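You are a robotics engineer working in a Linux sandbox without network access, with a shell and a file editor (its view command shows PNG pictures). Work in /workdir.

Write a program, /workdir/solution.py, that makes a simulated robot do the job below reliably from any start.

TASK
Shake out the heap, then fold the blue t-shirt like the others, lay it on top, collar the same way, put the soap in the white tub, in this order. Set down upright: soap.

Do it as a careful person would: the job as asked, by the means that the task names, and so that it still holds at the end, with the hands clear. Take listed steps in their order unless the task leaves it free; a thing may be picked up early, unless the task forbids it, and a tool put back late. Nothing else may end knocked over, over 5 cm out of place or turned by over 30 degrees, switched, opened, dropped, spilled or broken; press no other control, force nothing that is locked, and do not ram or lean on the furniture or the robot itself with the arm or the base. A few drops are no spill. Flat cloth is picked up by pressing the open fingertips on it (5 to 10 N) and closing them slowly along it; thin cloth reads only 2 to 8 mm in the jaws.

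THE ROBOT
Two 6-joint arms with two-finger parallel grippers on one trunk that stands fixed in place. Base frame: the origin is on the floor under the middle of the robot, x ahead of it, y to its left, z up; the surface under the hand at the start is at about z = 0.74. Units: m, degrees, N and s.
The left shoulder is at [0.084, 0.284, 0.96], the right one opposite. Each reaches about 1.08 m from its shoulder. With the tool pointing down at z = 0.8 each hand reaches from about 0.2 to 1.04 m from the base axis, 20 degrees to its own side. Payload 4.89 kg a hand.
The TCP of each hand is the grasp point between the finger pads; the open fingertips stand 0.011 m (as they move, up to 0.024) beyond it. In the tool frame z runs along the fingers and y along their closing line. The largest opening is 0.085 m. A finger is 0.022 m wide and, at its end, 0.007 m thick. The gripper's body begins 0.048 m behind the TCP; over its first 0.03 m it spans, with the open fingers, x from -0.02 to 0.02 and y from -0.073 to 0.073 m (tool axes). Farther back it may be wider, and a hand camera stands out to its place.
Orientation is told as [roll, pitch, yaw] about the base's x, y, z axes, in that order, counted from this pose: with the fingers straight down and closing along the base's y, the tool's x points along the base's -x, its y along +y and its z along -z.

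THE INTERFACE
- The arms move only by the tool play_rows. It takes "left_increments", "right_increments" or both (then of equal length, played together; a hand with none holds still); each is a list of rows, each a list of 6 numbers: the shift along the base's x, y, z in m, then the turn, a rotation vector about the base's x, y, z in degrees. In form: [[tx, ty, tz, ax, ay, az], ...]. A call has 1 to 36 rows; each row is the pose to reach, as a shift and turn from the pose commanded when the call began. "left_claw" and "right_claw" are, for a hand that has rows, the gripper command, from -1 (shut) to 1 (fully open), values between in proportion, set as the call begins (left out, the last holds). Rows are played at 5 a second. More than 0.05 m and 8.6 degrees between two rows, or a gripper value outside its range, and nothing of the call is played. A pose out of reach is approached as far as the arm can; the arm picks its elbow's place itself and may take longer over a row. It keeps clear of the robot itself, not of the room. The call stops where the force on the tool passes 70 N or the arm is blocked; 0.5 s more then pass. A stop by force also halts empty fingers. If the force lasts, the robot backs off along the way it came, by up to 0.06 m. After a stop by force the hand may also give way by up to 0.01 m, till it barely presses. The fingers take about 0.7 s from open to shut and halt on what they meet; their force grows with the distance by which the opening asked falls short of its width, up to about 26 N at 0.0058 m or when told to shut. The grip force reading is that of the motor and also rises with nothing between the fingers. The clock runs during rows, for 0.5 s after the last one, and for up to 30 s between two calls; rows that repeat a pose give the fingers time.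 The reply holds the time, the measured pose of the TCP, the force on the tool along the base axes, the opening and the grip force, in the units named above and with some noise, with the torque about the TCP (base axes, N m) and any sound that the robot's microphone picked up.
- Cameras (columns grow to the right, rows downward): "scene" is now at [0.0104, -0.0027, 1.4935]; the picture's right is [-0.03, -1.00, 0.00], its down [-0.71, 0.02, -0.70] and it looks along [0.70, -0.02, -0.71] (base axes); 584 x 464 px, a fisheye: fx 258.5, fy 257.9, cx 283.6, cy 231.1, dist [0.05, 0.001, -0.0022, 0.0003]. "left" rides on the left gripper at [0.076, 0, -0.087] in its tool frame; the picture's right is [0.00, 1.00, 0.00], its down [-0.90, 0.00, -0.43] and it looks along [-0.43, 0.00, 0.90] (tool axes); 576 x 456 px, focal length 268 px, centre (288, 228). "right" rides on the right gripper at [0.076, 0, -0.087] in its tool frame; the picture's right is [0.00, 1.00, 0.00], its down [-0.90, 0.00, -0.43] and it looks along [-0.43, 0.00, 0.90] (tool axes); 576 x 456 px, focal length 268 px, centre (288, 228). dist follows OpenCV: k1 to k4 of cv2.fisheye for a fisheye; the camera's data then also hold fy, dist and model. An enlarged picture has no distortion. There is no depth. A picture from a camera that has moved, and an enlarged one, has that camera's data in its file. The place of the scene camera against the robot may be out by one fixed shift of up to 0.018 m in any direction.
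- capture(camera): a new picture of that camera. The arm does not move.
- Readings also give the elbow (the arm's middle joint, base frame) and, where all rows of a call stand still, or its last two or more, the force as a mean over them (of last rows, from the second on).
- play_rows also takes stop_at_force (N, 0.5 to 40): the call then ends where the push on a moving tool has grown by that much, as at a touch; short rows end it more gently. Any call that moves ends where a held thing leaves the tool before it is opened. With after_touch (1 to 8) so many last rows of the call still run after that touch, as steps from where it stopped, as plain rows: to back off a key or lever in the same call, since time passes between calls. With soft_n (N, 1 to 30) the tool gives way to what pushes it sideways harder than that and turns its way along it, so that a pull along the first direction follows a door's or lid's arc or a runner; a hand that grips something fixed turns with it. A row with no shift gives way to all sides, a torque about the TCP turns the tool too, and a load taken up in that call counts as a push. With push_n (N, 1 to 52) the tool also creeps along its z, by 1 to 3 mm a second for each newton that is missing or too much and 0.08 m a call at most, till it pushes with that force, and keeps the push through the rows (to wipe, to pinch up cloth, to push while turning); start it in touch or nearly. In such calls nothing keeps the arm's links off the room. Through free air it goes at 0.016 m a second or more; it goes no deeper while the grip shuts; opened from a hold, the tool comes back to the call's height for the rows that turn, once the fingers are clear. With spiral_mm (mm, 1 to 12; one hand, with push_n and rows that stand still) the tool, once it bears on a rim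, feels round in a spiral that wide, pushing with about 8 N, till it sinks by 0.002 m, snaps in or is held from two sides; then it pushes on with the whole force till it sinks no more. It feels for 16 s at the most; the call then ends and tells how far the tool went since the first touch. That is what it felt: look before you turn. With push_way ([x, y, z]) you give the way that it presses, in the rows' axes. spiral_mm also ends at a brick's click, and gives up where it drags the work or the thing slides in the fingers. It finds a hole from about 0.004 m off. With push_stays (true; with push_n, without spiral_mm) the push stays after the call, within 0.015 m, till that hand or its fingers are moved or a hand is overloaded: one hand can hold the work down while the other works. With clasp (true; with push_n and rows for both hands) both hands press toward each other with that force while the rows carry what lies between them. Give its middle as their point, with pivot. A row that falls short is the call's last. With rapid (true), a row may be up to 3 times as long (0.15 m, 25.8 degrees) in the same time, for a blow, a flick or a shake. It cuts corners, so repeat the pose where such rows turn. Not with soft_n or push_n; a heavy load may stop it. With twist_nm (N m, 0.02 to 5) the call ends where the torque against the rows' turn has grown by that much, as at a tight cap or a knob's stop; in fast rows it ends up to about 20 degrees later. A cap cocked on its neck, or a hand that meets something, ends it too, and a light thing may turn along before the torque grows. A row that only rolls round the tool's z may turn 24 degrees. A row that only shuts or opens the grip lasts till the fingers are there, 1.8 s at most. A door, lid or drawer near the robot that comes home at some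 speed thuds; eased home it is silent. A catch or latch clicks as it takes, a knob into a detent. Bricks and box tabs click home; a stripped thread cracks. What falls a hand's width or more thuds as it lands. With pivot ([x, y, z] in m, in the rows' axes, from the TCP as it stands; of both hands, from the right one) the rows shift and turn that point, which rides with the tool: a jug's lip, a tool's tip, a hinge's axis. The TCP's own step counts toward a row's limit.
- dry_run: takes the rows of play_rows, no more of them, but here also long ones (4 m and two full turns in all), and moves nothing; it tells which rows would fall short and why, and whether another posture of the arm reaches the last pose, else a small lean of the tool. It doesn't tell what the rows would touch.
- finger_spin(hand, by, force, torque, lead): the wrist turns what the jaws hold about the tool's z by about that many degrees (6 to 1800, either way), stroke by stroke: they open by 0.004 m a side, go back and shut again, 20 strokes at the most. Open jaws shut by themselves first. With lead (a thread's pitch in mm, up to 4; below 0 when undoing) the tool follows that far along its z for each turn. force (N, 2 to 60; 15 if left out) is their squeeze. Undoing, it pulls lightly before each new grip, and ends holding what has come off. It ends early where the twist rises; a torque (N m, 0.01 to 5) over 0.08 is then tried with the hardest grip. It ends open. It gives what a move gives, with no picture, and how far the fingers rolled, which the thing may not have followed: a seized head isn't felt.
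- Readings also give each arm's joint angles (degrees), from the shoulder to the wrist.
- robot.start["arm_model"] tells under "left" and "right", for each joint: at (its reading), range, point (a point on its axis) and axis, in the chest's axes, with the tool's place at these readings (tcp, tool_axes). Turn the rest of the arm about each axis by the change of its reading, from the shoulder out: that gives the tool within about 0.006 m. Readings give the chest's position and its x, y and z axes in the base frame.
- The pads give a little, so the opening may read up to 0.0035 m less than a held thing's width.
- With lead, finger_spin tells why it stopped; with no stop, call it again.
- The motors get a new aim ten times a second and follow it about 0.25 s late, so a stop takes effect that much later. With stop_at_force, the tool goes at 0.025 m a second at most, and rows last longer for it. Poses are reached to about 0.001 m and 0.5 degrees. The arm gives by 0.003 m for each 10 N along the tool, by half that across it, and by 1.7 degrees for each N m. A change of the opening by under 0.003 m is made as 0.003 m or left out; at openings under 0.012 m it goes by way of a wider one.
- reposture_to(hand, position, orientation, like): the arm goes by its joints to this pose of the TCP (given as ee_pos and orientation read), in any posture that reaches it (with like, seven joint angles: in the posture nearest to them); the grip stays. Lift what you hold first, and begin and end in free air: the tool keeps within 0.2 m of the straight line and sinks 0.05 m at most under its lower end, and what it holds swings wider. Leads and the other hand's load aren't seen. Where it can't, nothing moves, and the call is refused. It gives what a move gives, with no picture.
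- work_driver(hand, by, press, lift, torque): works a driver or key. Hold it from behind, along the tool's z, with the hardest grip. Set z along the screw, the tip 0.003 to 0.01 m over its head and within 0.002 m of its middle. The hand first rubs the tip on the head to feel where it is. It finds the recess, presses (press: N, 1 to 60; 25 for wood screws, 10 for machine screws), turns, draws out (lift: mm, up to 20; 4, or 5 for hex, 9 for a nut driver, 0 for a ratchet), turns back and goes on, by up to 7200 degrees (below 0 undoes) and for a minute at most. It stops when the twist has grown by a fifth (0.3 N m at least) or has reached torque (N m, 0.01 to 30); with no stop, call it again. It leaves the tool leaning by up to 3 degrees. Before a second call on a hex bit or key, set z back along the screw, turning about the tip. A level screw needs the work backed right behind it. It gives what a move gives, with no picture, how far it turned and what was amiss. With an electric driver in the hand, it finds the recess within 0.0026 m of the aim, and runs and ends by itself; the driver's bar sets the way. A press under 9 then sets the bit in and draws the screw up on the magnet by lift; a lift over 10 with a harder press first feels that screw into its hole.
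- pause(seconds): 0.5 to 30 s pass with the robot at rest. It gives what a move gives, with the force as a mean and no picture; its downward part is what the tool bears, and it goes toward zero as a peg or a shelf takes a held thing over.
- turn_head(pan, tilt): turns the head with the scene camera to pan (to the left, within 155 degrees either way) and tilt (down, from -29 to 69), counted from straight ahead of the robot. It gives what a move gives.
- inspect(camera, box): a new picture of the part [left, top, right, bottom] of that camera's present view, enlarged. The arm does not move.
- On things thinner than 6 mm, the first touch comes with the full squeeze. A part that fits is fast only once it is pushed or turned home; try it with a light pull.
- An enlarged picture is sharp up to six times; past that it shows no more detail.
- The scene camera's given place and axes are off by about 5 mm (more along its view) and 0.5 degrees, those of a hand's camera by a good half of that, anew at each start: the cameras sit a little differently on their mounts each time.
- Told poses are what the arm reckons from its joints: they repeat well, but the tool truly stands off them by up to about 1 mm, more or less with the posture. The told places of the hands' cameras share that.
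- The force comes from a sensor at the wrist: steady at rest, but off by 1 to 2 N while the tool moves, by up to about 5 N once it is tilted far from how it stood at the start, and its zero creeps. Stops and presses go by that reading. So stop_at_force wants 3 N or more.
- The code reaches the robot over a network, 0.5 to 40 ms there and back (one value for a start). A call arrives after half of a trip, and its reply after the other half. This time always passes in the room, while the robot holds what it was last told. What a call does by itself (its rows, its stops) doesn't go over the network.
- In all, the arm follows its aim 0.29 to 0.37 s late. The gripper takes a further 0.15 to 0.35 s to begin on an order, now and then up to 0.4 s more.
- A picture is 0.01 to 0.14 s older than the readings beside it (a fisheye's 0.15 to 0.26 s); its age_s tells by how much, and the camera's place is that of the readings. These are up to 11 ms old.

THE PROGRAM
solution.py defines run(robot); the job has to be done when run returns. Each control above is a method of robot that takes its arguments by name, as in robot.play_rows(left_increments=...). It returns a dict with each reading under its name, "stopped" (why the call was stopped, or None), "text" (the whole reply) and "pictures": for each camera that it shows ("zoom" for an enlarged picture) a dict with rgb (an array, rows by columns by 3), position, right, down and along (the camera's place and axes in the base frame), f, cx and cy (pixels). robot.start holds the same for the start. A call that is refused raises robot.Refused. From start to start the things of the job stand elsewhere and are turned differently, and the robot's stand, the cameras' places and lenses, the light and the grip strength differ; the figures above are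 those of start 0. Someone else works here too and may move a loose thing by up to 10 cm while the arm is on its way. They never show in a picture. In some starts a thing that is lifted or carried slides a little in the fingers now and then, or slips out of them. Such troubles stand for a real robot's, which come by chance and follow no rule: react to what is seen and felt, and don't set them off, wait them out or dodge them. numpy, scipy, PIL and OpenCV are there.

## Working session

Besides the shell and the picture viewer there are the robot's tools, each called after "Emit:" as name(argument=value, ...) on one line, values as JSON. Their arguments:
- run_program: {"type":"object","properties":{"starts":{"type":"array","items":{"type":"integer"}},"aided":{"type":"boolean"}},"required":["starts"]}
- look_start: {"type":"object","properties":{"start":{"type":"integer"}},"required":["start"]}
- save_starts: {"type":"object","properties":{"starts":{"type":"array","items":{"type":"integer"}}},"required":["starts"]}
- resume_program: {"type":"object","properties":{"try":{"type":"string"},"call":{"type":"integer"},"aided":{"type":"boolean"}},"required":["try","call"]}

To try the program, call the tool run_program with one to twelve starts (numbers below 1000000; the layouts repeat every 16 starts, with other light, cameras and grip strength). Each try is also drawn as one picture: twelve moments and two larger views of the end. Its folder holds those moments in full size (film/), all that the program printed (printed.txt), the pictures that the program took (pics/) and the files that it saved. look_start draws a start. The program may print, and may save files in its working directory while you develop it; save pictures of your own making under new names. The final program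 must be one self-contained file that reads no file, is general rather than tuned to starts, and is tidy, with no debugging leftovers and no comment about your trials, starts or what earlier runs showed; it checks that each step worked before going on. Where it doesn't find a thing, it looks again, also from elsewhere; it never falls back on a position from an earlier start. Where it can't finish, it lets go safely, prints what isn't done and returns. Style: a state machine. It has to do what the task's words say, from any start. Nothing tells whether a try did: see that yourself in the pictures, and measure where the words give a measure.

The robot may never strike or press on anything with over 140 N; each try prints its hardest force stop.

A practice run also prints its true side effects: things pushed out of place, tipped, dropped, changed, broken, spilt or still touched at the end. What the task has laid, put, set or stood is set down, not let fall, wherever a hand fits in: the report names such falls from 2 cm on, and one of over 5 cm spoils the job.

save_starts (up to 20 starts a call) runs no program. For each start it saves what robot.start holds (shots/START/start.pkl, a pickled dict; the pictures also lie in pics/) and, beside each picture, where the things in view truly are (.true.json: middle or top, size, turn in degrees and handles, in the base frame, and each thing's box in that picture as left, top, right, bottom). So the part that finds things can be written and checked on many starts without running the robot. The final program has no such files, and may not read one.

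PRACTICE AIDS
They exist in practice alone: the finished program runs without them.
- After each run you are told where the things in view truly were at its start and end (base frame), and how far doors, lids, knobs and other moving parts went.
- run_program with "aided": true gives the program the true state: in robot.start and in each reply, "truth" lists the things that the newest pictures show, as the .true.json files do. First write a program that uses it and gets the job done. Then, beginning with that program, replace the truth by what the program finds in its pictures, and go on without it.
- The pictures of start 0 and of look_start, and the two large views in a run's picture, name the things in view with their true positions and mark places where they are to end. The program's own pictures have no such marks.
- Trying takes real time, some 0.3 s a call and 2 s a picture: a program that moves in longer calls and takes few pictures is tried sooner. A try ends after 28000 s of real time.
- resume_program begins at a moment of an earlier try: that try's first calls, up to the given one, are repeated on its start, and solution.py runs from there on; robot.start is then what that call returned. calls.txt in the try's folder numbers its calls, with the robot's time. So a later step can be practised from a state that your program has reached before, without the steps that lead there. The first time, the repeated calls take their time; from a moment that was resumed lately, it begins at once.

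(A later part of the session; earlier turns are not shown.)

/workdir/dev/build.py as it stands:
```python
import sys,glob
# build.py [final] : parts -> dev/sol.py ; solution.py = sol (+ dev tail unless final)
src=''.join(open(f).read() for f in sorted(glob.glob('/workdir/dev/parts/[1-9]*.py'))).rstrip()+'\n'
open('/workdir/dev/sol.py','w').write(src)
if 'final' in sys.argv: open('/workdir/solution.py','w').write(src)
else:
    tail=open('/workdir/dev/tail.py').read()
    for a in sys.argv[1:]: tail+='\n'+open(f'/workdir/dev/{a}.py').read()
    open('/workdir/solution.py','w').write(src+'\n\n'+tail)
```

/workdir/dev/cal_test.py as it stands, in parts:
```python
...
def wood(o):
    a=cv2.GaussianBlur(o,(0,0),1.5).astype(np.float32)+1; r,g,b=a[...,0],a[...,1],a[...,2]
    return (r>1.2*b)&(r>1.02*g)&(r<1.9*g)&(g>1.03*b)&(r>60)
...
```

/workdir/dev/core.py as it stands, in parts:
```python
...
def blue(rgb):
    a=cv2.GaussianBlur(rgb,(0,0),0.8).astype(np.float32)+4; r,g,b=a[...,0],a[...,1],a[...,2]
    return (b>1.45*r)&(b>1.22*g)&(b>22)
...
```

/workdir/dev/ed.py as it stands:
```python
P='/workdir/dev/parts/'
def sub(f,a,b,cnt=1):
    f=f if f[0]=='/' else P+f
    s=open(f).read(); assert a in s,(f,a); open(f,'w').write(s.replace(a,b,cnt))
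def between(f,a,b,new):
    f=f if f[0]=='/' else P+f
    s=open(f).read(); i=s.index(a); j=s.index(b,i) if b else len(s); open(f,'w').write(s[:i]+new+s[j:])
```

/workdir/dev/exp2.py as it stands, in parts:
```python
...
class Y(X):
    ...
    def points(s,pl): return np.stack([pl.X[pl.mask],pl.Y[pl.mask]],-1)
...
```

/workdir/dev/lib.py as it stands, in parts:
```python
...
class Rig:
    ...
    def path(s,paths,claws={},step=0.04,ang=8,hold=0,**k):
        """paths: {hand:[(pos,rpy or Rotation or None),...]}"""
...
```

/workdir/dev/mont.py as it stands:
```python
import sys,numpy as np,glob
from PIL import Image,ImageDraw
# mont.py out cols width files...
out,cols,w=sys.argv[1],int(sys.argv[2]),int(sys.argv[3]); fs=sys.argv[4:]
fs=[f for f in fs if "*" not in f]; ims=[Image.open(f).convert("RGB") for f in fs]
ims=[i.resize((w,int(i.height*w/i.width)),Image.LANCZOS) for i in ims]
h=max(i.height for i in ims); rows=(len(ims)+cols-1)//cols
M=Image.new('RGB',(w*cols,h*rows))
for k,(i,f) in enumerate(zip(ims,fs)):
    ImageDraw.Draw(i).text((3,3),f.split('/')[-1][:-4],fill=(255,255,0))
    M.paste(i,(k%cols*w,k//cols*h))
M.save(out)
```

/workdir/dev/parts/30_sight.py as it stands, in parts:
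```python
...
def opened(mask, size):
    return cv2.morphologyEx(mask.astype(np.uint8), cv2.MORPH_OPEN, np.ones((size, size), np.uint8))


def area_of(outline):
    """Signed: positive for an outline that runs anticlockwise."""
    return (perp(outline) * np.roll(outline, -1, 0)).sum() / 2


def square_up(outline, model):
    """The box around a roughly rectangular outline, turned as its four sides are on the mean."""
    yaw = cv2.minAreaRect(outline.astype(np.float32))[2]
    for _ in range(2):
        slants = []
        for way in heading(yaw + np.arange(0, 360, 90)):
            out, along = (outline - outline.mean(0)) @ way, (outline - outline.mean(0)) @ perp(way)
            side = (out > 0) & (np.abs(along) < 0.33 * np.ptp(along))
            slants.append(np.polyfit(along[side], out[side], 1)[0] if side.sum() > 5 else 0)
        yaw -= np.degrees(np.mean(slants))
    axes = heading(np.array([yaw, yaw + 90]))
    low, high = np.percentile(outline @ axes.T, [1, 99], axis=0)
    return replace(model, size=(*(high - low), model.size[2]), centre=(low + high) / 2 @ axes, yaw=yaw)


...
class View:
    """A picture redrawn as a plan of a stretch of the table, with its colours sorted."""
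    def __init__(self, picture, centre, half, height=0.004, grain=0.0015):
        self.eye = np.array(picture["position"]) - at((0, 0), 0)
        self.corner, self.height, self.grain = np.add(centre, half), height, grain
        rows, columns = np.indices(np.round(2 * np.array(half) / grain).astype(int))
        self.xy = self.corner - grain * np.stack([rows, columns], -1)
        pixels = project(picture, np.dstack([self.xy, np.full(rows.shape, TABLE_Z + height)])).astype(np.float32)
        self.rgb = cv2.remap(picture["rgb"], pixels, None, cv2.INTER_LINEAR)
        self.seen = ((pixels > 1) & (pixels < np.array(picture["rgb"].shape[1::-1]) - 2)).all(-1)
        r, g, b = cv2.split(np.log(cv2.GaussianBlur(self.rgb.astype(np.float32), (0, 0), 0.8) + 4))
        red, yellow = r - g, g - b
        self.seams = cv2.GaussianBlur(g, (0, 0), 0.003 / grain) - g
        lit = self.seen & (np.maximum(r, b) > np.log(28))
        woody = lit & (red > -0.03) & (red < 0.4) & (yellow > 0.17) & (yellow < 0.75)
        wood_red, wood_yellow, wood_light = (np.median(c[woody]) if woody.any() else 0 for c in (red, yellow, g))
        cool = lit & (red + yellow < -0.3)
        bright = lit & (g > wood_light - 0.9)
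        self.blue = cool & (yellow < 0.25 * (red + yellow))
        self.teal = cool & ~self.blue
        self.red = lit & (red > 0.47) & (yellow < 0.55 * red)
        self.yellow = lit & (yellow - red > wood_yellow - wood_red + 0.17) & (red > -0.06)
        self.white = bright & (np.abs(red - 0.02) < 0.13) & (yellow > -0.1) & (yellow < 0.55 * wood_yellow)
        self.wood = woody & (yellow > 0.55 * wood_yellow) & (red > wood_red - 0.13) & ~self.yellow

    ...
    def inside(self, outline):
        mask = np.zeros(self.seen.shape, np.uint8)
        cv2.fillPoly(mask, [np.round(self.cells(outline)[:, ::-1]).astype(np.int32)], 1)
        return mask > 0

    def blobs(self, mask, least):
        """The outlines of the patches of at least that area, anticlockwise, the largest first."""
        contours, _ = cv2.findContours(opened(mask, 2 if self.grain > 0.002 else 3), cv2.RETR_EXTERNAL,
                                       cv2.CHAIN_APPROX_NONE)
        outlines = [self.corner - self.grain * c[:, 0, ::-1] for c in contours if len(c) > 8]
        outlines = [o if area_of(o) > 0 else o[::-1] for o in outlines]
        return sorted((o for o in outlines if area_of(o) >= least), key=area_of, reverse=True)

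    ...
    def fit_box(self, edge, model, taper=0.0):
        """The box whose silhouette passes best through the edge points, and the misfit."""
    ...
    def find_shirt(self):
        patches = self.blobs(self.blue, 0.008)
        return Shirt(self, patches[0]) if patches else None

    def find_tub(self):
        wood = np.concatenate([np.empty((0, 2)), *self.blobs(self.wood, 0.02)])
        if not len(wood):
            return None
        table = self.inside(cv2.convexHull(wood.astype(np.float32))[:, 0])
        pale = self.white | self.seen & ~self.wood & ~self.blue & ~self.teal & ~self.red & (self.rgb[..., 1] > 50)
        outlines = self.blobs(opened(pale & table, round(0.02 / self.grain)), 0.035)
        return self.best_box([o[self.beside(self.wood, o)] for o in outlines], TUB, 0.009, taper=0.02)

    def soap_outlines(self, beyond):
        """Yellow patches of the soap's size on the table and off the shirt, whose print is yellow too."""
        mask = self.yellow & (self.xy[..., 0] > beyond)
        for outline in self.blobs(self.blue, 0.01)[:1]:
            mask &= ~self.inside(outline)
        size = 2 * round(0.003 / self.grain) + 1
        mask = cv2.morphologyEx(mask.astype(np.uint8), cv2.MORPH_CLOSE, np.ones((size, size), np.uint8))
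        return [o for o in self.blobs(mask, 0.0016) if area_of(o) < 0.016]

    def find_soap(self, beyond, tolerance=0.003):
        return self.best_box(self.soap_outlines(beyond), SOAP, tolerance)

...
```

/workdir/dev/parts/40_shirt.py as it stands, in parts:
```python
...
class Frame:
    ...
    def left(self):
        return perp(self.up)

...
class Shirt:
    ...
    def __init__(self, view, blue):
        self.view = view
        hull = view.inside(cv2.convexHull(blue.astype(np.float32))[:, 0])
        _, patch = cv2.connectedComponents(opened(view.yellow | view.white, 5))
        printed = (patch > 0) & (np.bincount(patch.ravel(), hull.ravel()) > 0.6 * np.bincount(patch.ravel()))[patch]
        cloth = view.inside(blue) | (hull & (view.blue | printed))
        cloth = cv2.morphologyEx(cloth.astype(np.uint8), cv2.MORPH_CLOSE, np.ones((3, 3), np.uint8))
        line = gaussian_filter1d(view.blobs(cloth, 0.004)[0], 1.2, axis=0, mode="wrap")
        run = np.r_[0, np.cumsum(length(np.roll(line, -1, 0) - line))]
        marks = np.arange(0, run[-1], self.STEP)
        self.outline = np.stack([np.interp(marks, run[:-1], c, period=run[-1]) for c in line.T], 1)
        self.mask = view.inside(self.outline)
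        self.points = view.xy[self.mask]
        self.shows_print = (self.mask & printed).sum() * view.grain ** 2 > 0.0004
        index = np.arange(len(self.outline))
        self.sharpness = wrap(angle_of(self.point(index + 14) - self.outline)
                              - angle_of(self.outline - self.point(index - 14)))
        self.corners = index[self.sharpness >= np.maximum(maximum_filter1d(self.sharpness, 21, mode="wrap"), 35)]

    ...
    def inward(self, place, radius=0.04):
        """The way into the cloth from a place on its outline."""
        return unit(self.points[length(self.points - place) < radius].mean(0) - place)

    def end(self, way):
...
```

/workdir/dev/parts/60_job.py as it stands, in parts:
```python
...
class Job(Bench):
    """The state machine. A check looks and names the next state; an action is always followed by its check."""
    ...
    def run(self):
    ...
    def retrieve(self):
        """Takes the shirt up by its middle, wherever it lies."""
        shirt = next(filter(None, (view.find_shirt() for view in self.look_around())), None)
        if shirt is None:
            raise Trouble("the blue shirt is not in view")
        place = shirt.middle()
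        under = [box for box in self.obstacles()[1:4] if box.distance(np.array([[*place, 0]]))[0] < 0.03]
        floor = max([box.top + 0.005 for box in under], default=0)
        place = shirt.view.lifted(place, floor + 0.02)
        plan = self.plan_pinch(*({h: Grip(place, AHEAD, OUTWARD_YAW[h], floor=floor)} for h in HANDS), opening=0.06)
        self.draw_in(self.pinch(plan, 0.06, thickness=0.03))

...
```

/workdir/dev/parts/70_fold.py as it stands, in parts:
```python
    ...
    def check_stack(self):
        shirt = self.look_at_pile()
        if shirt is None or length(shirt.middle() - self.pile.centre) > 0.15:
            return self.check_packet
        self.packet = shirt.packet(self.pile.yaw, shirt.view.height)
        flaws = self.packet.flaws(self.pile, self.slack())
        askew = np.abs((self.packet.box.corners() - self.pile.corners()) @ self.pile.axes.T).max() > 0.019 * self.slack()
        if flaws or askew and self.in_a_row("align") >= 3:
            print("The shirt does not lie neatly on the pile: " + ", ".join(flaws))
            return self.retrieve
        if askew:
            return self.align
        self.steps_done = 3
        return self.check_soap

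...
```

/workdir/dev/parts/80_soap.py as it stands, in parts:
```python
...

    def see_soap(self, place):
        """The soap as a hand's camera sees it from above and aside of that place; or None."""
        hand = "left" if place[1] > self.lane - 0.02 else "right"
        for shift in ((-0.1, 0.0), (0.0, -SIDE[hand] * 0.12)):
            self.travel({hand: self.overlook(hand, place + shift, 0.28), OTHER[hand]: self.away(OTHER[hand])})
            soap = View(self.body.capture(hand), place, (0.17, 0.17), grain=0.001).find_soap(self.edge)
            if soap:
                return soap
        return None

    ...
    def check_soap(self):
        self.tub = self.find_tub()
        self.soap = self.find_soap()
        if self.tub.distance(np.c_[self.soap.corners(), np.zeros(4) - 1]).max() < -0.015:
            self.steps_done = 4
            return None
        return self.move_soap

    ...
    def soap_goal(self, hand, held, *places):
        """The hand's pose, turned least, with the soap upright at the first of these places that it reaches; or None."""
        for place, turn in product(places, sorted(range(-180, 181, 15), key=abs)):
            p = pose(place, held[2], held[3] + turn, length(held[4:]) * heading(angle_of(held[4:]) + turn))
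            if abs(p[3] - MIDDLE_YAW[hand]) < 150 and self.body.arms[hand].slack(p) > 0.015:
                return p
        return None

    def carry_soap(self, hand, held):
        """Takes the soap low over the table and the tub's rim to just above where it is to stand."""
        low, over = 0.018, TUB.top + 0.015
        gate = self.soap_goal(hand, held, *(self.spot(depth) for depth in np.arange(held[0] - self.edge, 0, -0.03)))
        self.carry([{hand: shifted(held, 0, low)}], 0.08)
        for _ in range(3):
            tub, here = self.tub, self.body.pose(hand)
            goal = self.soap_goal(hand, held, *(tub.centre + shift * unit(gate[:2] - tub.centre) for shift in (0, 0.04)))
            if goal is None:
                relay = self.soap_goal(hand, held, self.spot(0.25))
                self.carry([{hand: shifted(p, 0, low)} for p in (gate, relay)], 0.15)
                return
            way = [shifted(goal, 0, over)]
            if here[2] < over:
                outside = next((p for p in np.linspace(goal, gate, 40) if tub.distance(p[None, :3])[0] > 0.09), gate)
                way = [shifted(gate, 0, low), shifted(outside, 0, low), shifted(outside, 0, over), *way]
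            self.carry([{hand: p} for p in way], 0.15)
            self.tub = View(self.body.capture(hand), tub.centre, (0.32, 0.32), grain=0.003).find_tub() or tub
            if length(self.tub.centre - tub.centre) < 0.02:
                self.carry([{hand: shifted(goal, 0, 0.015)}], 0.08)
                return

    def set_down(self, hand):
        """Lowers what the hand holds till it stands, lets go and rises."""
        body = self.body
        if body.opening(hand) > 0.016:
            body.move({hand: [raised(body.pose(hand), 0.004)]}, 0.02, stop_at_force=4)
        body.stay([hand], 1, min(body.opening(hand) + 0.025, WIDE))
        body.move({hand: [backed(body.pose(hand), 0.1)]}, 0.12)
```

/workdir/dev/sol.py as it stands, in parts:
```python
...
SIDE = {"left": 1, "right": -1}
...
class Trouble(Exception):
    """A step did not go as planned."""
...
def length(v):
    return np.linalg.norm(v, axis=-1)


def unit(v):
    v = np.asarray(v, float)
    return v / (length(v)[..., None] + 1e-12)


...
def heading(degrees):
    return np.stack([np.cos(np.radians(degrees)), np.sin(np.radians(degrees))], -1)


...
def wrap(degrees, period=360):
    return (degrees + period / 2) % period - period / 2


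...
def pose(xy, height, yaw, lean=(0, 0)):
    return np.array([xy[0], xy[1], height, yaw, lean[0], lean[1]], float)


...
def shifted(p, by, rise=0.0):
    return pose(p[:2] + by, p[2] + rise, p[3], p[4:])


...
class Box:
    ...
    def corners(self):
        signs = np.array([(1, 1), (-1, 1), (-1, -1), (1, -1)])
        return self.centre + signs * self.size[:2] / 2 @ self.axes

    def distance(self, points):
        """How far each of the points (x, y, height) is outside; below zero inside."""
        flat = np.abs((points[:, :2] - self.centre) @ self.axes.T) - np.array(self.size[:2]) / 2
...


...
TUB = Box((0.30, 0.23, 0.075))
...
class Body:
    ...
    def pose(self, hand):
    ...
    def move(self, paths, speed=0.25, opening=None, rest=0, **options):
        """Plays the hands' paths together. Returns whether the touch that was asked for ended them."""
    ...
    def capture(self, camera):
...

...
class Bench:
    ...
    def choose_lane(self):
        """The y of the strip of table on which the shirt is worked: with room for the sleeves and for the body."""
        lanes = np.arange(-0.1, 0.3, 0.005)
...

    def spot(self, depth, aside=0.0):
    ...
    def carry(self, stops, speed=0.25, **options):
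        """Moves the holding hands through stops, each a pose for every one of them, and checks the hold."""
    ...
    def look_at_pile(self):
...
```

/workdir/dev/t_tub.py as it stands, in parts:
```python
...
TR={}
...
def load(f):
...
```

```bash
cd /workdir; grep -h "find_soap" runs/030_start*/log.txt | wc -l; for s in 32 33 38 39 41 43 35; do echo == $s; grep "find_soap\|STATE" runs/030_start$s/log.txt | cut -c1-100; done; python3 dev/mont.py dev/v/m.png 5 360 runs/030_start43/s*.png runs/030_start36/s*.png
```

```text
132
== 32
STATE survey  t0 real 0 call 0
  find_soap (array([0.763, 0.477]), -57) eye [0.6  0.55 0.57] None
STATE check_soap  t6 real 8 call 6
  find_soap (array([0.762, 0.478]), -58) eye [0.66 0.53 0.39] None
STATE move_soap  t11 real 12 call 10
  find_soap (array([0.762, 0.478]), -60) eye [0.72 0.54 0.23] None
STATE check_soap  t31 real 52 call 21
  find_soap (array([ 0.559, -0.257]), -58) eye [ 0.46 -0.31  0.39] None
== 33
STATE survey  t0 real 0 call 0
  find_soap (array([0.773, 0.429]), -87) eye [0.61 0.48 0.57] None
STATE check_soap  t6 real 9 call 6
  find_soap (array([0.772, 0.43 ]), -87) eye [0.67 0.48 0.39] None
STATE move_soap  t10 real 15 call 10
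  find_soap (array([0.77, 0.43]), -88) eye [0.77 0.51 0.23] None
STATE check_soap  t31 real 45 call 21
  find_soap None eye [ 0.43 -0.39  0.39] None
  find_soap (array([ 0.527, -0.333]), -87) eye [ 0.53 -0.27  0.39] None
== 38
STATE survey  t0 real 0 call 0
  find_soap (array([0.81, 0.35]), -90) eye [0.66 0.57 0.57] None
STATE check_soap  t6 real 10 call 6
  find_soap (array([0.811, 0.349]), 89) eye [0.71 0.4  0.39] None
STATE move_soap  t10 real 15 call 10
  find_soap (array([0.812, 0.35 ]), -90) eye [0.81 0.27 0.23] None
STATE check_soap  t31 real 47 call 21
  find_soap None eye [ 0.47 -0.31  0.39] None
  find_soap (array([ 0.57 , -0.252]), 90) eye [ 0.57 -0.19  0.39] None
== 39
STATE survey  t0 real 0 call 0
  find_soap (array([0.784, 0.414]), -53) eye [0.6  0.6  0.57] None
STATE check_soap  t6 real 9 call 6
  find_soap (array([0.783, 0.413]), -52) eye [0.68 0.47 0.39] None
STATE move_soap  t10 real 14 call 10
  find_soap (array([0.783, 0.413]), -53) eye [0.74 0.47 0.23] None
STATE check_soap  t30 real 42 call 21
  find_soap (array([ 0.578, -0.224]), -51) eye [ 0.48 -0.29  0.39] None
== 41
STATE survey  t0 real 0 call 0
  find_soap (array([0.884, 0.377]), 73) eye [0.71 0.49 0.57] None
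STATE check_soap  t6 real 10 call 6
  find_soap (array([0.884, 0.376]), 72) eye [0.79 0.43 0.39] None
STATE move_soap  t10 real 15 call 10
  find_soap (array([0.88 , 0.372]), 72) eye [0.86 0.3  0.23] None
STATE check_soap  t31 real 42 call 21
  find_soap None eye [ 0.5  -0.36  0.39] None
  find_soap (array([ 0.594, -0.303]), 73) eye [ 0.6  -0.24  0.39] None
== 43
STATE survey  t0 real 0 call 0
  find_soap (array([0.776, 0.559]), -31) eye [0.61 0.66 0.57] None
STATE check_soap  t6 real 8 call 6
  find_soap (array([0.776, 0.558]), -30) eye [0.67 0.61 0.39] None
STATE move_soap  t13 real 17 call 13
  find_soap (array([0.78 , 0.554]), -31) eye [0.71 0.6  0.23] None
STATE check_soap  t34 real 58 call 24
  find_soap None eye [ 0.43 -0.27  0.39] None
  find_soap None eye [ 0.53 -0.15  0.39] None
  find_soap (array([ 0.534, -0.216]), -29) eye [ 0.45 -0.28  0.39] None
== 35
STATE survey  t0 real 0 call 0
  find_soap None eye [0.78 0.61 0.57] None
  find_soap (array([0.924, 0.436]), -2) eye [0.7  0.68 0.57] None
STATE check_soap  t8 real 10 call 9
  find_soap (array([0.925, 0.433]), -1) eye [0.82 0.49 0.39] None
STATE move_soap  t12 real 15 call 13
  find_soap (array([0.928, 0.429]), 0) eye [0.85 0.43 0.23] None
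STATE check_soap  t29 real 71 call 22
  find_soap (array([0.747, 0.126]), -2) eye [0.64 0.18 0.39] None
STATE move_soap  t35 real 78 call 26
  find_soap (array([0.757, 0.124]), -1) eye [0.67 0.13 0.23] None
STATE check_soap  t54 real 139 call 37
  find_soap (array([ 0.752, -0.308]), 0) eye [ 0.65 -0.37  0.39] None
```

View /workdir/dev/v/m.png

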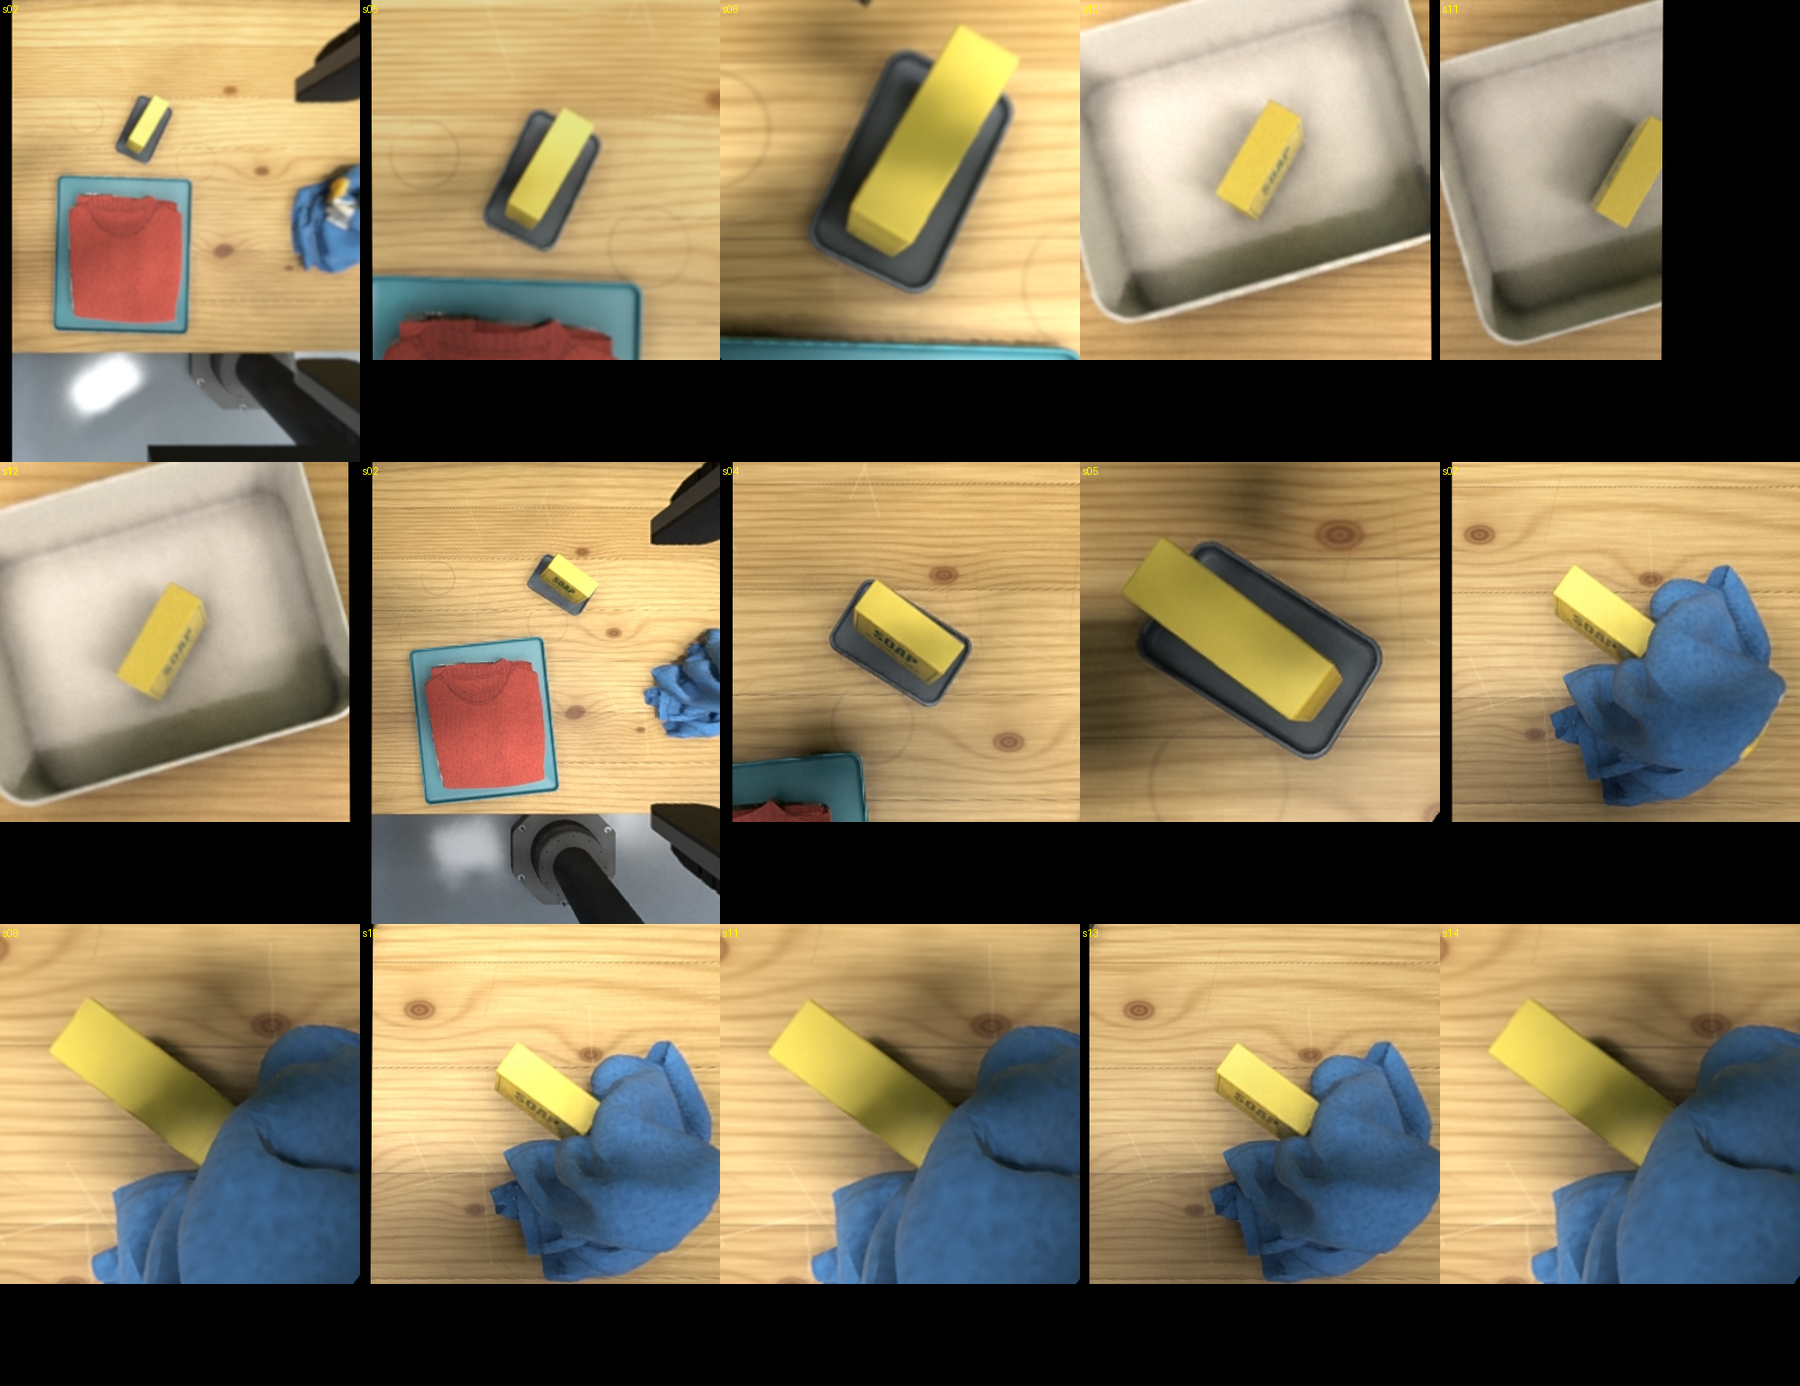

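```bash
cd /workdir; python3 - <<'E'
import sys; sys.path.insert(0,'dev')
from ed import *
sub('30_sight.py',"""        woody = lit & (red > -0.03) & (red < 0.4) & (yellow > 0.17) & (yellow < 0.75)
        wood_red, wood_yellow, wood_light = (np.median(c[woody]) if woody.any() else 0 for c in (red, yellow, g))
""","""        woody = lit & (red > 0.03) & (red < 0.4) & (yellow > 0.17) & (yellow < 0.75)
        plain = woody & (red > 0.09) & (yellow > 0.3) & (g > np.log(60))
        wood_red, wood_yellow, wood_light = (np.median(c[plain]) if plain.mean() > 0.03 else usual
                                             for c, usual in ((red, 0.2), (yellow, 0.45), (g, 5.0)))
""")
E
python3 dev/build.py; cat > dev/t_soap.py <<'E'
import sys; sys.path.insert(0,'/workdir/dev')
from t_tub import *
ims=[]
for f in sorted(glob.glob('/workdir/runs/030_start*/pics/*right.png')):
    n=int(re.search(r'start(\d+)',f).group(1)); t=TR[n%16]['white tub']; c=np.array(t['centre'][:2]); p=load(f)
    if n not in(32,33,38,39,41,43,35) or not(1.1<p['position'][2]<1.16 and np.linalg.norm(p['position'][:2]-c)<0.2): continue
    v=m.View(p,c,(0.17,0.17),grain=0.001)
    k=np.zeros_like(v.rgb); k[v.wood]=(200,120,0); k[v.white]=255; k[v.yellow]=(255,255,0)
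    print(f[14:],[(b.centre.round(3),round(b.yaw),round(e,4)) for b,e in (v.fit_box(o,m.SOAP) for o in v.soap_outlines(0.3))])
    ims.append(np.vstack([v.rgb,k]))
Image.fromarray(np.hstack(ims)).resize((1900,int(1900*2/len(ims)))).save('/workdir/dev/v/m.png')
E
python3 dev/t_soap.py; python3 dev/t_tub.py
```

```text
030_start32/pics/030_right.png [(array([ 0.559, -0.257]), -58, np.float64(0.0022))]
030_start33/pics/000_right.png []
030_start33/pics/030_right.png [(array([ 0.526, -0.331]), -88, np.float64(0.0028))]
030_start33/pics/032_right.png [(array([ 0.527, -0.333]), -87, np.float64(0.0018))]
030_start35/pics/048_right.png [(array([ 0.752, -0.308]), 1, np.float64(0.0025))]
030_start38/pics/030_right.png [(array([ 0.573, -0.249]), 86, np.float64(0.0045))]
030_start38/pics/032_right.png [(array([ 0.57 , -0.252]), 89, np.float64(0.0018))]
030_start39/pics/030_right.png [(array([ 0.578, -0.224]), -50, np.float64(0.0026))]
030_start41/pics/000_right.png []
030_start41/pics/030_right.png [(array([ 0.596, -0.301]), 66, np.float64(0.0047))]
030_start41/pics/032_right.png [(array([ 0.594, -0.303]), 74, np.float64(0.0024))]
030_start43/pics/000_right.png []
030_start43/pics/036_right.png [(array([ 0.535, -0.215]), -26, np.float64(0.0039))]
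030_start43/pics/038_right.png [(array([ 0.534, -0.217]), -33, np.float64(0.0042))]
030_start43/pics/050_right.png [(array([ 0.534, -0.216]), -29, np.float64(0.0035))]
right 73 ok 73 err [0.0022 0.0028]
scene 22 ok 17 err [0.0082 0.0101]
   020_start12/pics/003_scene.png (array([0.025, 0.001]), 0)
   020_start9/pics/003_scene.png (array([-0.021, -0.004]), -1)
   025_start7/pics/150_scene.png None
   026_start7/pics/139_scene.png None
   030_start44/pics/003_scene.png (array([0.02 , 0.012]), -2)
```

View /workdir/dev/v/m.png

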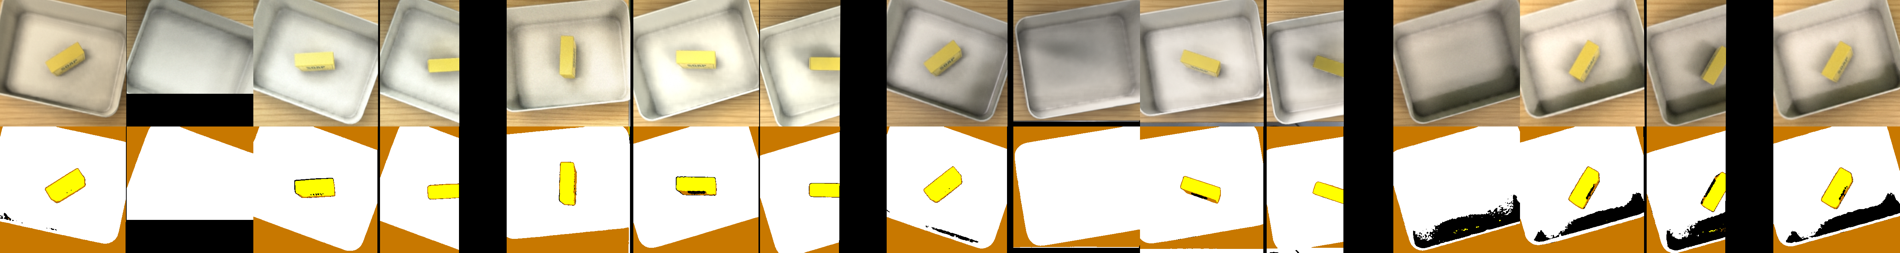

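```bash
cd /workdir; python3 - <<'E'
import sys; sys.path.insert(0,'dev')
from ed import *
sub('30_sight.py',"""        return [o for o in self.blobs(mask, 0.0016) if area_of(o) < 0.016]
""","""        hulls = [self.inside(hull_of(o)) for o in self.blobs(mask, 0.0016) if area_of(o) < 0.016]
        return [self.blobs(hull, 0)[0] for hull in hulls]
""")
sub('30_sight.py',"self.inside(cv2.convexHull(wood.astype(np.float32))[:, 0])","self.inside(hull_of(wood))")
sub('40_shirt.py',"view.inside(cv2.convexHull(blue.astype(np.float32))[:, 0])","view.inside(hull_of(blue))")
sub('30_sight.py',"def square_up(","""def hull_of(points):
    return cv2.convexHull(points.astype(np.float32))[:, 0]


def square_up(""")
sub('80_soap.py',"for shift in ((-0.1, 0.0), (0.0, -SIDE[hand] * 0.12)):","for shift in ((-0.06, 0.0), (0.0, SIDE[hand] * 0.04)):")
between('80_soap.py',"    def carry_soap(","    def set_down(",'''    def carry_soap(self, hand, held):
        """Takes the soap over the tub's rim and down inside; where that cannot be done, to the middle of the table."""
        low, over, tub = 0.018, TUB.top + 0.025, self.tub
        gate = self.soap_goal(hand, held, *(self.spot(depth) for depth in np.arange(held[0] - self.edge, 0, -0.03)))
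        relay = self.soap_goal(hand, held, *(self.spot(depth) for depth in (0.25, 0.2, 0.15)))
        if gate is None or relay is None:
            raise Trouble("the soap cannot be carried upright")
        goal = self.soap_goal(hand, held, *(tub.centre + shift * unit(gate[:2] - tub.centre) for shift in (0, 0.03)))
        self.carry([{hand: shifted(p, 0, low)} for p in (held, gate)], [0.08, 0.15])
        if goal is not None:
            self.carry([{hand: shifted(p, 0, over)} for p in (gate, gate, goal)], 0.15)
            if self.tub_is_below(hand):
                self.carry([{hand: shifted(goal, 0, low)}], 0.08)
                return
            self.carry([{hand: shifted(relay, 0, over)}], 0.15)
        self.carry([{hand: shifted(relay, 0, low)}], 0.15)

    def tub_is_below(self, hand):
        """Whether the camera sees no bare table, beside the soap that the hand holds, where the tub should be."""
        p, view = self.body.pose(hand), View(self.body.capture(hand), self.tub.centre, (0.25, 0.25), TUB.top, 0.002)
        within = view.inside(replace(self.tub, size=np.subtract(TUB.size, 0.05)).corners())
        beside = np.abs((view.xy - p[:2]) @ heading(p[3] + 90)) > 0.035
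        return (opened(view.wood, 5) & within & beside).sum() * view.grain ** 2 < 0.0025

''')
sub('80_soap.py',"""        self.soap = self.find_soap()
        if""","""        self.soap = self.find_soap()
        self.choose_lane()
        if""")
E
python3 dev/build.py; python3 dev/t_soap.py; cat > /tmp/v.py <<'E'
import sys; sys.path.insert(0,'/workdir/dev')
from t_tub import *
for f in sorted(glob.glob('/workdir/runs/030_start*/pics/*t.png')):
    n=int(re.search(r'start(\d+)',f).group(1)); t=TR[n%16]['white tub']; c=np.array(t['centre'][:2]); p=load(f)
    if not(0.93<p['position'][2]<0.99 and np.linalg.norm(p['position'][:2]-c)<0.2): continue
    v=m.View(p,c,(0.25,0.25),m.TUB.top,grain=0.002); r=np.array(p['right'][:2]); o=[]
    beside=np.abs((v.xy-p['position'][:2])@r)>0.035
    for d in [(0,0),(0.07,0),(-0.07,0),(0,0.07),(0,-0.07)]:
        box=m.replace(m.TUB,centre=c+d,yaw=t['yaw'],size=(0.25,0.18,0.075)); ins=v.inside(box.corners())
        o.append(round((m.opened(v.wood,5)&ins&beside).sum()*v.grain**2,4))
    print(f[14:],*o)
E
python3 /tmp/v.py
cat > /tmp/w.py <<'E'
import sys; sys.path.insert(0,'/workdir/dev')
from t_tub import *
for f in sorted(glob.glob('/workdir/runs/030_start*/pics/*left.png')):
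    n=int(re.search(r'start(\d+)',f).group(1)); t=TR[n%16]['soap']; c=np.array(t['centre'][:2]); p=load(f)
    if not 0<int(f.split('/')[-1][:3])<19 or np.linalg.norm(p['position'][:2]-c)>0.4: continue
    v=m.View(p,c,(0.17,0.17),grain=0.001 if p['position'][2]<1.2 else 0.002)
    print(f[14:],round(p['position'][2],2),[((b.centre-c).round(3),round(m.wrap(b.yaw-t['yaw'],180)),float(round(e,4))) for b,e in (v.fit_box(o,m.SOAP) for o in v.soap_outlines(0.3))])
E
python3 /tmp/w.py
```

```text
030_start32/pics/030_right.png [(array([ 0.56 , -0.257]), -58, np.float64(0.0019))]
030_start33/pics/000_right.png []
030_start33/pics/030_right.png [(array([ 0.526, -0.331]), -87, np.float64(0.0024))]
030_start33/pics/032_right.png [(array([ 0.527, -0.332]), -87, np.float64(0.0017))]
030_start35/pics/048_right.png [(array([ 0.752, -0.308]), 0, np.float64(0.002))]
030_start38/pics/030_right.png [(array([ 0.573, -0.249]), 86, np.float64(0.0034))]
030_start38/pics/032_right.png [(array([ 0.57 , -0.252]), 89, np.float64(0.0017))]
030_start39/pics/030_right.png [(array([ 0.578, -0.224]), -51, np.float64(0.0023))]
030_start41/pics/000_right.png []
030_start41/pics/030_right.png [(array([ 0.595, -0.302]), 67, np.float64(0.0038))]
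030_start41/pics/032_right.png [(array([ 0.594, -0.303]), 73, np.float64(0.0022))]
030_start43/pics/000_right.png []
030_start43/pics/036_right.png [(array([ 0.534, -0.216]), -28, np.float64(0.0025))]
030_start43/pics/038_right.png [(array([ 0.534, -0.217]), -32, np.float64(0.0038))]
030_start43/pics/050_right.png [(array([ 0.534, -0.216]), -29, np.float64(0.0022))]
030_start32/pics/020_left.png 0.0 0.0047 0.0042 0.0001 0.0
030_start33/pics/020_left.png 0.0 0.0051 0.0018 0.0 0.0001
030_start35/pics/039_right.png 0.0 0.0001 0.0007 0.003 0.0
030_start37/pics/043_right.png 0.0139 0.016 0.0114 0.0155 0.0103
030_start38/pics/020_left.png 0.0 0.0067 0.0013 0.0006 0.0
030_start39/pics/020_left.png 0.0 0.0042 0.0035 0.0014 0.0
030_start41/pics/020_left.png 0.0 0.0048 0.0 0.0007 0.0
030_start43/pics/023_left.png 0.0 0.0047 0.005 0.0006 0.0
030_start32/pics/005_left.png 1.31 [(array([ 0.   , -0.003]), 1, 0.0018)]
030_start32/pics/011_left.png 1.13 [(array([-0.001, -0.002]), 0, 0.0011)]
030_start32/pics/013_left.png 0.97 [(array([-0.001, -0.002]), -1, 0.0008)]
030_start33/pics/005_left.png 1.31 [(array([ 0.002, -0.003]), -1, 0.0008)]
030_start33/pics/011_left.png 1.13 [(array([ 0.001, -0.003]), 0, 0.0005)]
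030_start33/pics/013_left.png 0.97 [(array([-0.001, -0.002]), -1, 0.0009)]
030_start34/pics/005_left.png 1.31 [(array([ 0.   , -0.001]), 1, 0.0017)]
030_start34/pics/011_left.png 1.13 [(array([-0.001, -0.   ]), 1, 0.0011)]
030_start34/pics/013_left.png 0.97 [(array([-0.,  0.]), 0, 0.0009)]
030_start35/pics/005_left.png 1.31 [(array([-0.008,  0.001]), -1, 0.0029)]
030_start35/pics/008_left.png 1.31 [(array([-0.009,  0.004]), -2, 0.0023)]
030_start35/pics/014_left.png 1.13 [(array([-0.007,  0.001]), -1, 0.0021)]
030_start35/pics/017_left.png 0.97 [(array([-0.004, -0.003]), 0, 0.0011)]
030_start36/pics/005_left.png 1.31 [(array([0.003, 0.001]), 0, 0.0011)]
030_start36/pics/011_left.png 1.13 [(array([0.003, 0.   ]), 0, 0.0009)]
030_start36/pics/013_left.png 0.97 [(array([-0.002, -0.   ]), 0, 0.0007)]
030_start37/pics/005_left.png 1.31 [(array([0.003, 0.   ]), 2, 0.0018)]
030_start37/pics/014_left.png 1.13 [(array([0.001, 0.001]), 1, 0.0012)]
030_start37/pics/017_left.png 0.97 [(array([-0.003, -0.001]), 1, 0.001)]
030_start38/pics/005_left.png 1.31 [(array([-0.002, -0.002]), 1, 0.0015)]
030_start38/pics/011_left.png 1.13 [(array([-0.001, -0.003]), 0, 0.0009)]
030_start38/pics/013_left.png 0.97 [(array([-0.   , -0.001]), 0, 0.0009), (array([-0.093,  0.104]), 31, 0.0068)]
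030_start39/pics/005_left.png 1.31 [(array([0.001, 0.002]), -1, 0.0012)]
030_start39/pics/011_left.png 1.13 [(array([ 0., -0.]), 1, 0.0011)]
030_start39/pics/013_left.png 0.97 [(array([ 0., -0.]), 0, 0.0007)]
030_start41/pics/005_left.png 1.31 [(array([0.003, 0.004]), 1, 0.0011)]
030_start41/pics/011_left.png 1.13 [(array([0.003, 0.003]), 1, 0.0007)]
030_start41/pics/013_left.png 0.97 [(array([-0.001, -0.001]), 1, 0.0011)]
030_start43/pics/005_left.png 1.31 [(array([-0.005, -0.   ]), 0, 0.0013)]
030_start43/pics/014_left.png 1.13 [(array([-0.005, -0.001]), 1, 0.0011)]
030_start43/pics/016_left.png 0.97 [(array([-0.001, -0.005]), 0, 0.001)]
030_start44/pics/005_left.png 1.31 [(array([ 0.001, -0.004]), 2, 0.0019)]
030_start44/pics/011_left.png 1.13 [(array([-0.001, -0.001]), 1, 0.0007)]
030_start44/pics/014_left.png 0.97 [(array([0.001, 0.001]), 1, 0.001)]
030_start47/pics/005_left.png 1.31 [(array([-0.002,  0.   ]), 0, 0.0013)]
030_start47/pics/011_left.png 1.13 [(array([-0.003, -0.001]), 0, 0.0009)]
030_start47/pics/013_left.png 0.97 [(array([-0.003,  0.002]), 0, 0.0009)]
```

```bash
cd /workdir; python3 - <<'E'
import sys; sys.path.insert(0,'dev')
from ed import *
between('80_soap.py',"            if self.tub_is_below(hand):","    def set_down(",'''            if not self.body.move({hand: [shifted(goal, 0, low)]}, 0.1, stop_at_force=4):
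                return
            self.carry([{hand: shifted(p, 0, over)} for p in (goal, goal, relay)], 0.15)
        self.carry([{hand: shifted(relay, 0, low)}], 0.15)

''')
sub('80_soap.py',"def see_soap(self, place):","def see_soap(self, place):")
sub('30_sight.py',"def find_soap(self, beyond, tolerance=0.003):","def find_soap(self, beyond, tolerance=0.004):")
# a pinch that is tried again moves on along its own grip
E
grep -n "self.pinch(\|plan_pinch" dev/parts/*.py | cut -c1-170
```

```text
dev/parts/50_work.py:99:    def plan_pinch(self, *choices, opening, onward=lambda hand, p: []):
dev/parts/60_job.py:100:            self.plan = self.plan_pinch(*choices, opening=0.034)
dev/parts/60_job.py:151:        plan = self.plan_pinch(*({h: self.corner_grip(corner, OUTWARD_YAW[h] / 3)} for h in HANDS), opening=0.045)
dev/parts/60_job.py:152:        self.draw_in(self.pinch(plan, 0.045, thickness=0.014))
dev/parts/60_job.py:163:        plan = self.plan_pinch(*({h: Grip(place, AHEAD, OUTWARD_YAW[h], floor=floor)} for h in HANDS), opening=0.06)
dev/parts/60_job.py:164:        self.draw_in(self.pinch(plan, 0.06, thickness=0.03))
dev/parts/60_job.py:179:        held = self.pinch(self.plan, 0.034, thickness=0.01)
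dev/parts/70_fold.py:44:            plan = self.plan_pinch({h: grip(h, depth) for h in ends}, opening=0.032, onward=partial(way, hem_lean=hem_lean))
dev/parts/70_fold.py:47:        held = self.pinch(plan, 0.032)
dev/parts/70_fold.py:59:        held = self.pinch(self.plan_pinch(grips, opening=0.044), 0.044, thickness=0.012)
dev/parts/70_fold.py:99:        held = self.pinch(self.plan_pinch(grips, opening=0.06), 0.06, force=9, thickness=0.02)
dev/parts/70_fold.py:144:        held = self.pinch(self.plan_pinch({"left": grip}, opening=0.055), 0.055, force=9, thickness=0.015)["left"]
```

```bash
cd /workdir; python3 - <<'E'
import sys; sys.path.insert(0,'dev')
from ed import *
sub('40_shirt.py',"""        return unit(self.points[length(self.points - place) < radius].mean(0) - place)
""","""        distance = length(self.points - place)
        return unit(self.points[distance < distance.min() + radius].mean(0) - place)
""")
sub('60_job.py',"        shirt = next(filter(None, (view.find_shirt()","        shirt = self.shirt = next(filter(None, (view.find_shirt()")
sub('70_fold.py',"        shirt = self.look_at_pile()","        shirt = self.shirt = self.look_at_pile()")
E
cat > dev/x7.py <<'E'
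def main(robot):
    job = Job(robot); job.MOST_ACTIONS = 22; job.MOST_TROUBLES = 8; job.run()
E
python3 dev/build.py x7; python3 dev/dry4.py 2>&1 | cut -c1-200 | tail -34
```

```text
== 5 E0.45 lane -0.00 pile [0.63 0.4 ] cpu 1.5
STATE smooth|check_strip|fold_side|check_strip|fold_side|check_strip|fold_half|stack|align|align|align|align

== 6 E0.40 lane 0.14 pile [0.59 0.52] cpu 1.7
STATE smooth|check_strip|fold_side|check_strip|fold_side|check_strip|fold_half|stack|align|align|align|align

== 7 E0.35 lane 0.19 pile [0.54 0.57] cpu 1.8
STATE smooth|check_strip|fold_side|check_strip|fold_side|check_strip|fold_half|stack|align|align|align|align

== 8 E0.35 lane 0.05 pile [0.54 0.43] cpu 1.6
STATE smooth|check_strip|fold_side|check_strip|fold_side|check_strip|fold_half|stack|align|align|align|align

== 9 E0.45 lane 0.08 pile [0.62 0.42] cpu 1.3
STATE smooth|check_strip|fold_side|check_strip|fold_side|check_strip|fold_half|stack|align|align|align|align

== 10 E0.40 lane 0.12 pile [0.57 0.54] cpu 1.5
STATE smooth|check_strip|fold_side|check_strip|fold_side|check_strip|fold_half|stack|align|align|align|align

== 11 E0.35 lane 0.22 pile [0.55 0.6 ] cpu 1.4
STATE smooth|check_strip|fold_side|check_strip|fold_side|check_strip|fold_half|stack|align|align|align|align

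== 12 E0.50 lane 0.12 pile [0.7  0.58] cpu 2.6
STATE smooth|check_strip|fold_side|check_strip|fold_side|check_strip|fold_half|stack|align|align|align|align

== 13 E0.45 lane 0.08 pile [0.62 0.47] cpu 1.6
STATE smooth|check_strip|fold_side|check_strip|fold_side|check_strip|fold_half|stack|align|align|align|align

== 14 E0.50 lane 0.09 pile [0.66 0.47] cpu 3.2
STATE smooth|check_strip|fold_side|check_strip|fold_side|check_strip|fold_half|stack|align|align|align|align

== 15 E0.50 lane 0.02 pile [0.67 0.44] cpu 3.9
STATE smooth|check_strip|fold_side|check_strip|fold_side|check_strip|fold_half|stack|align|align|align|align
```

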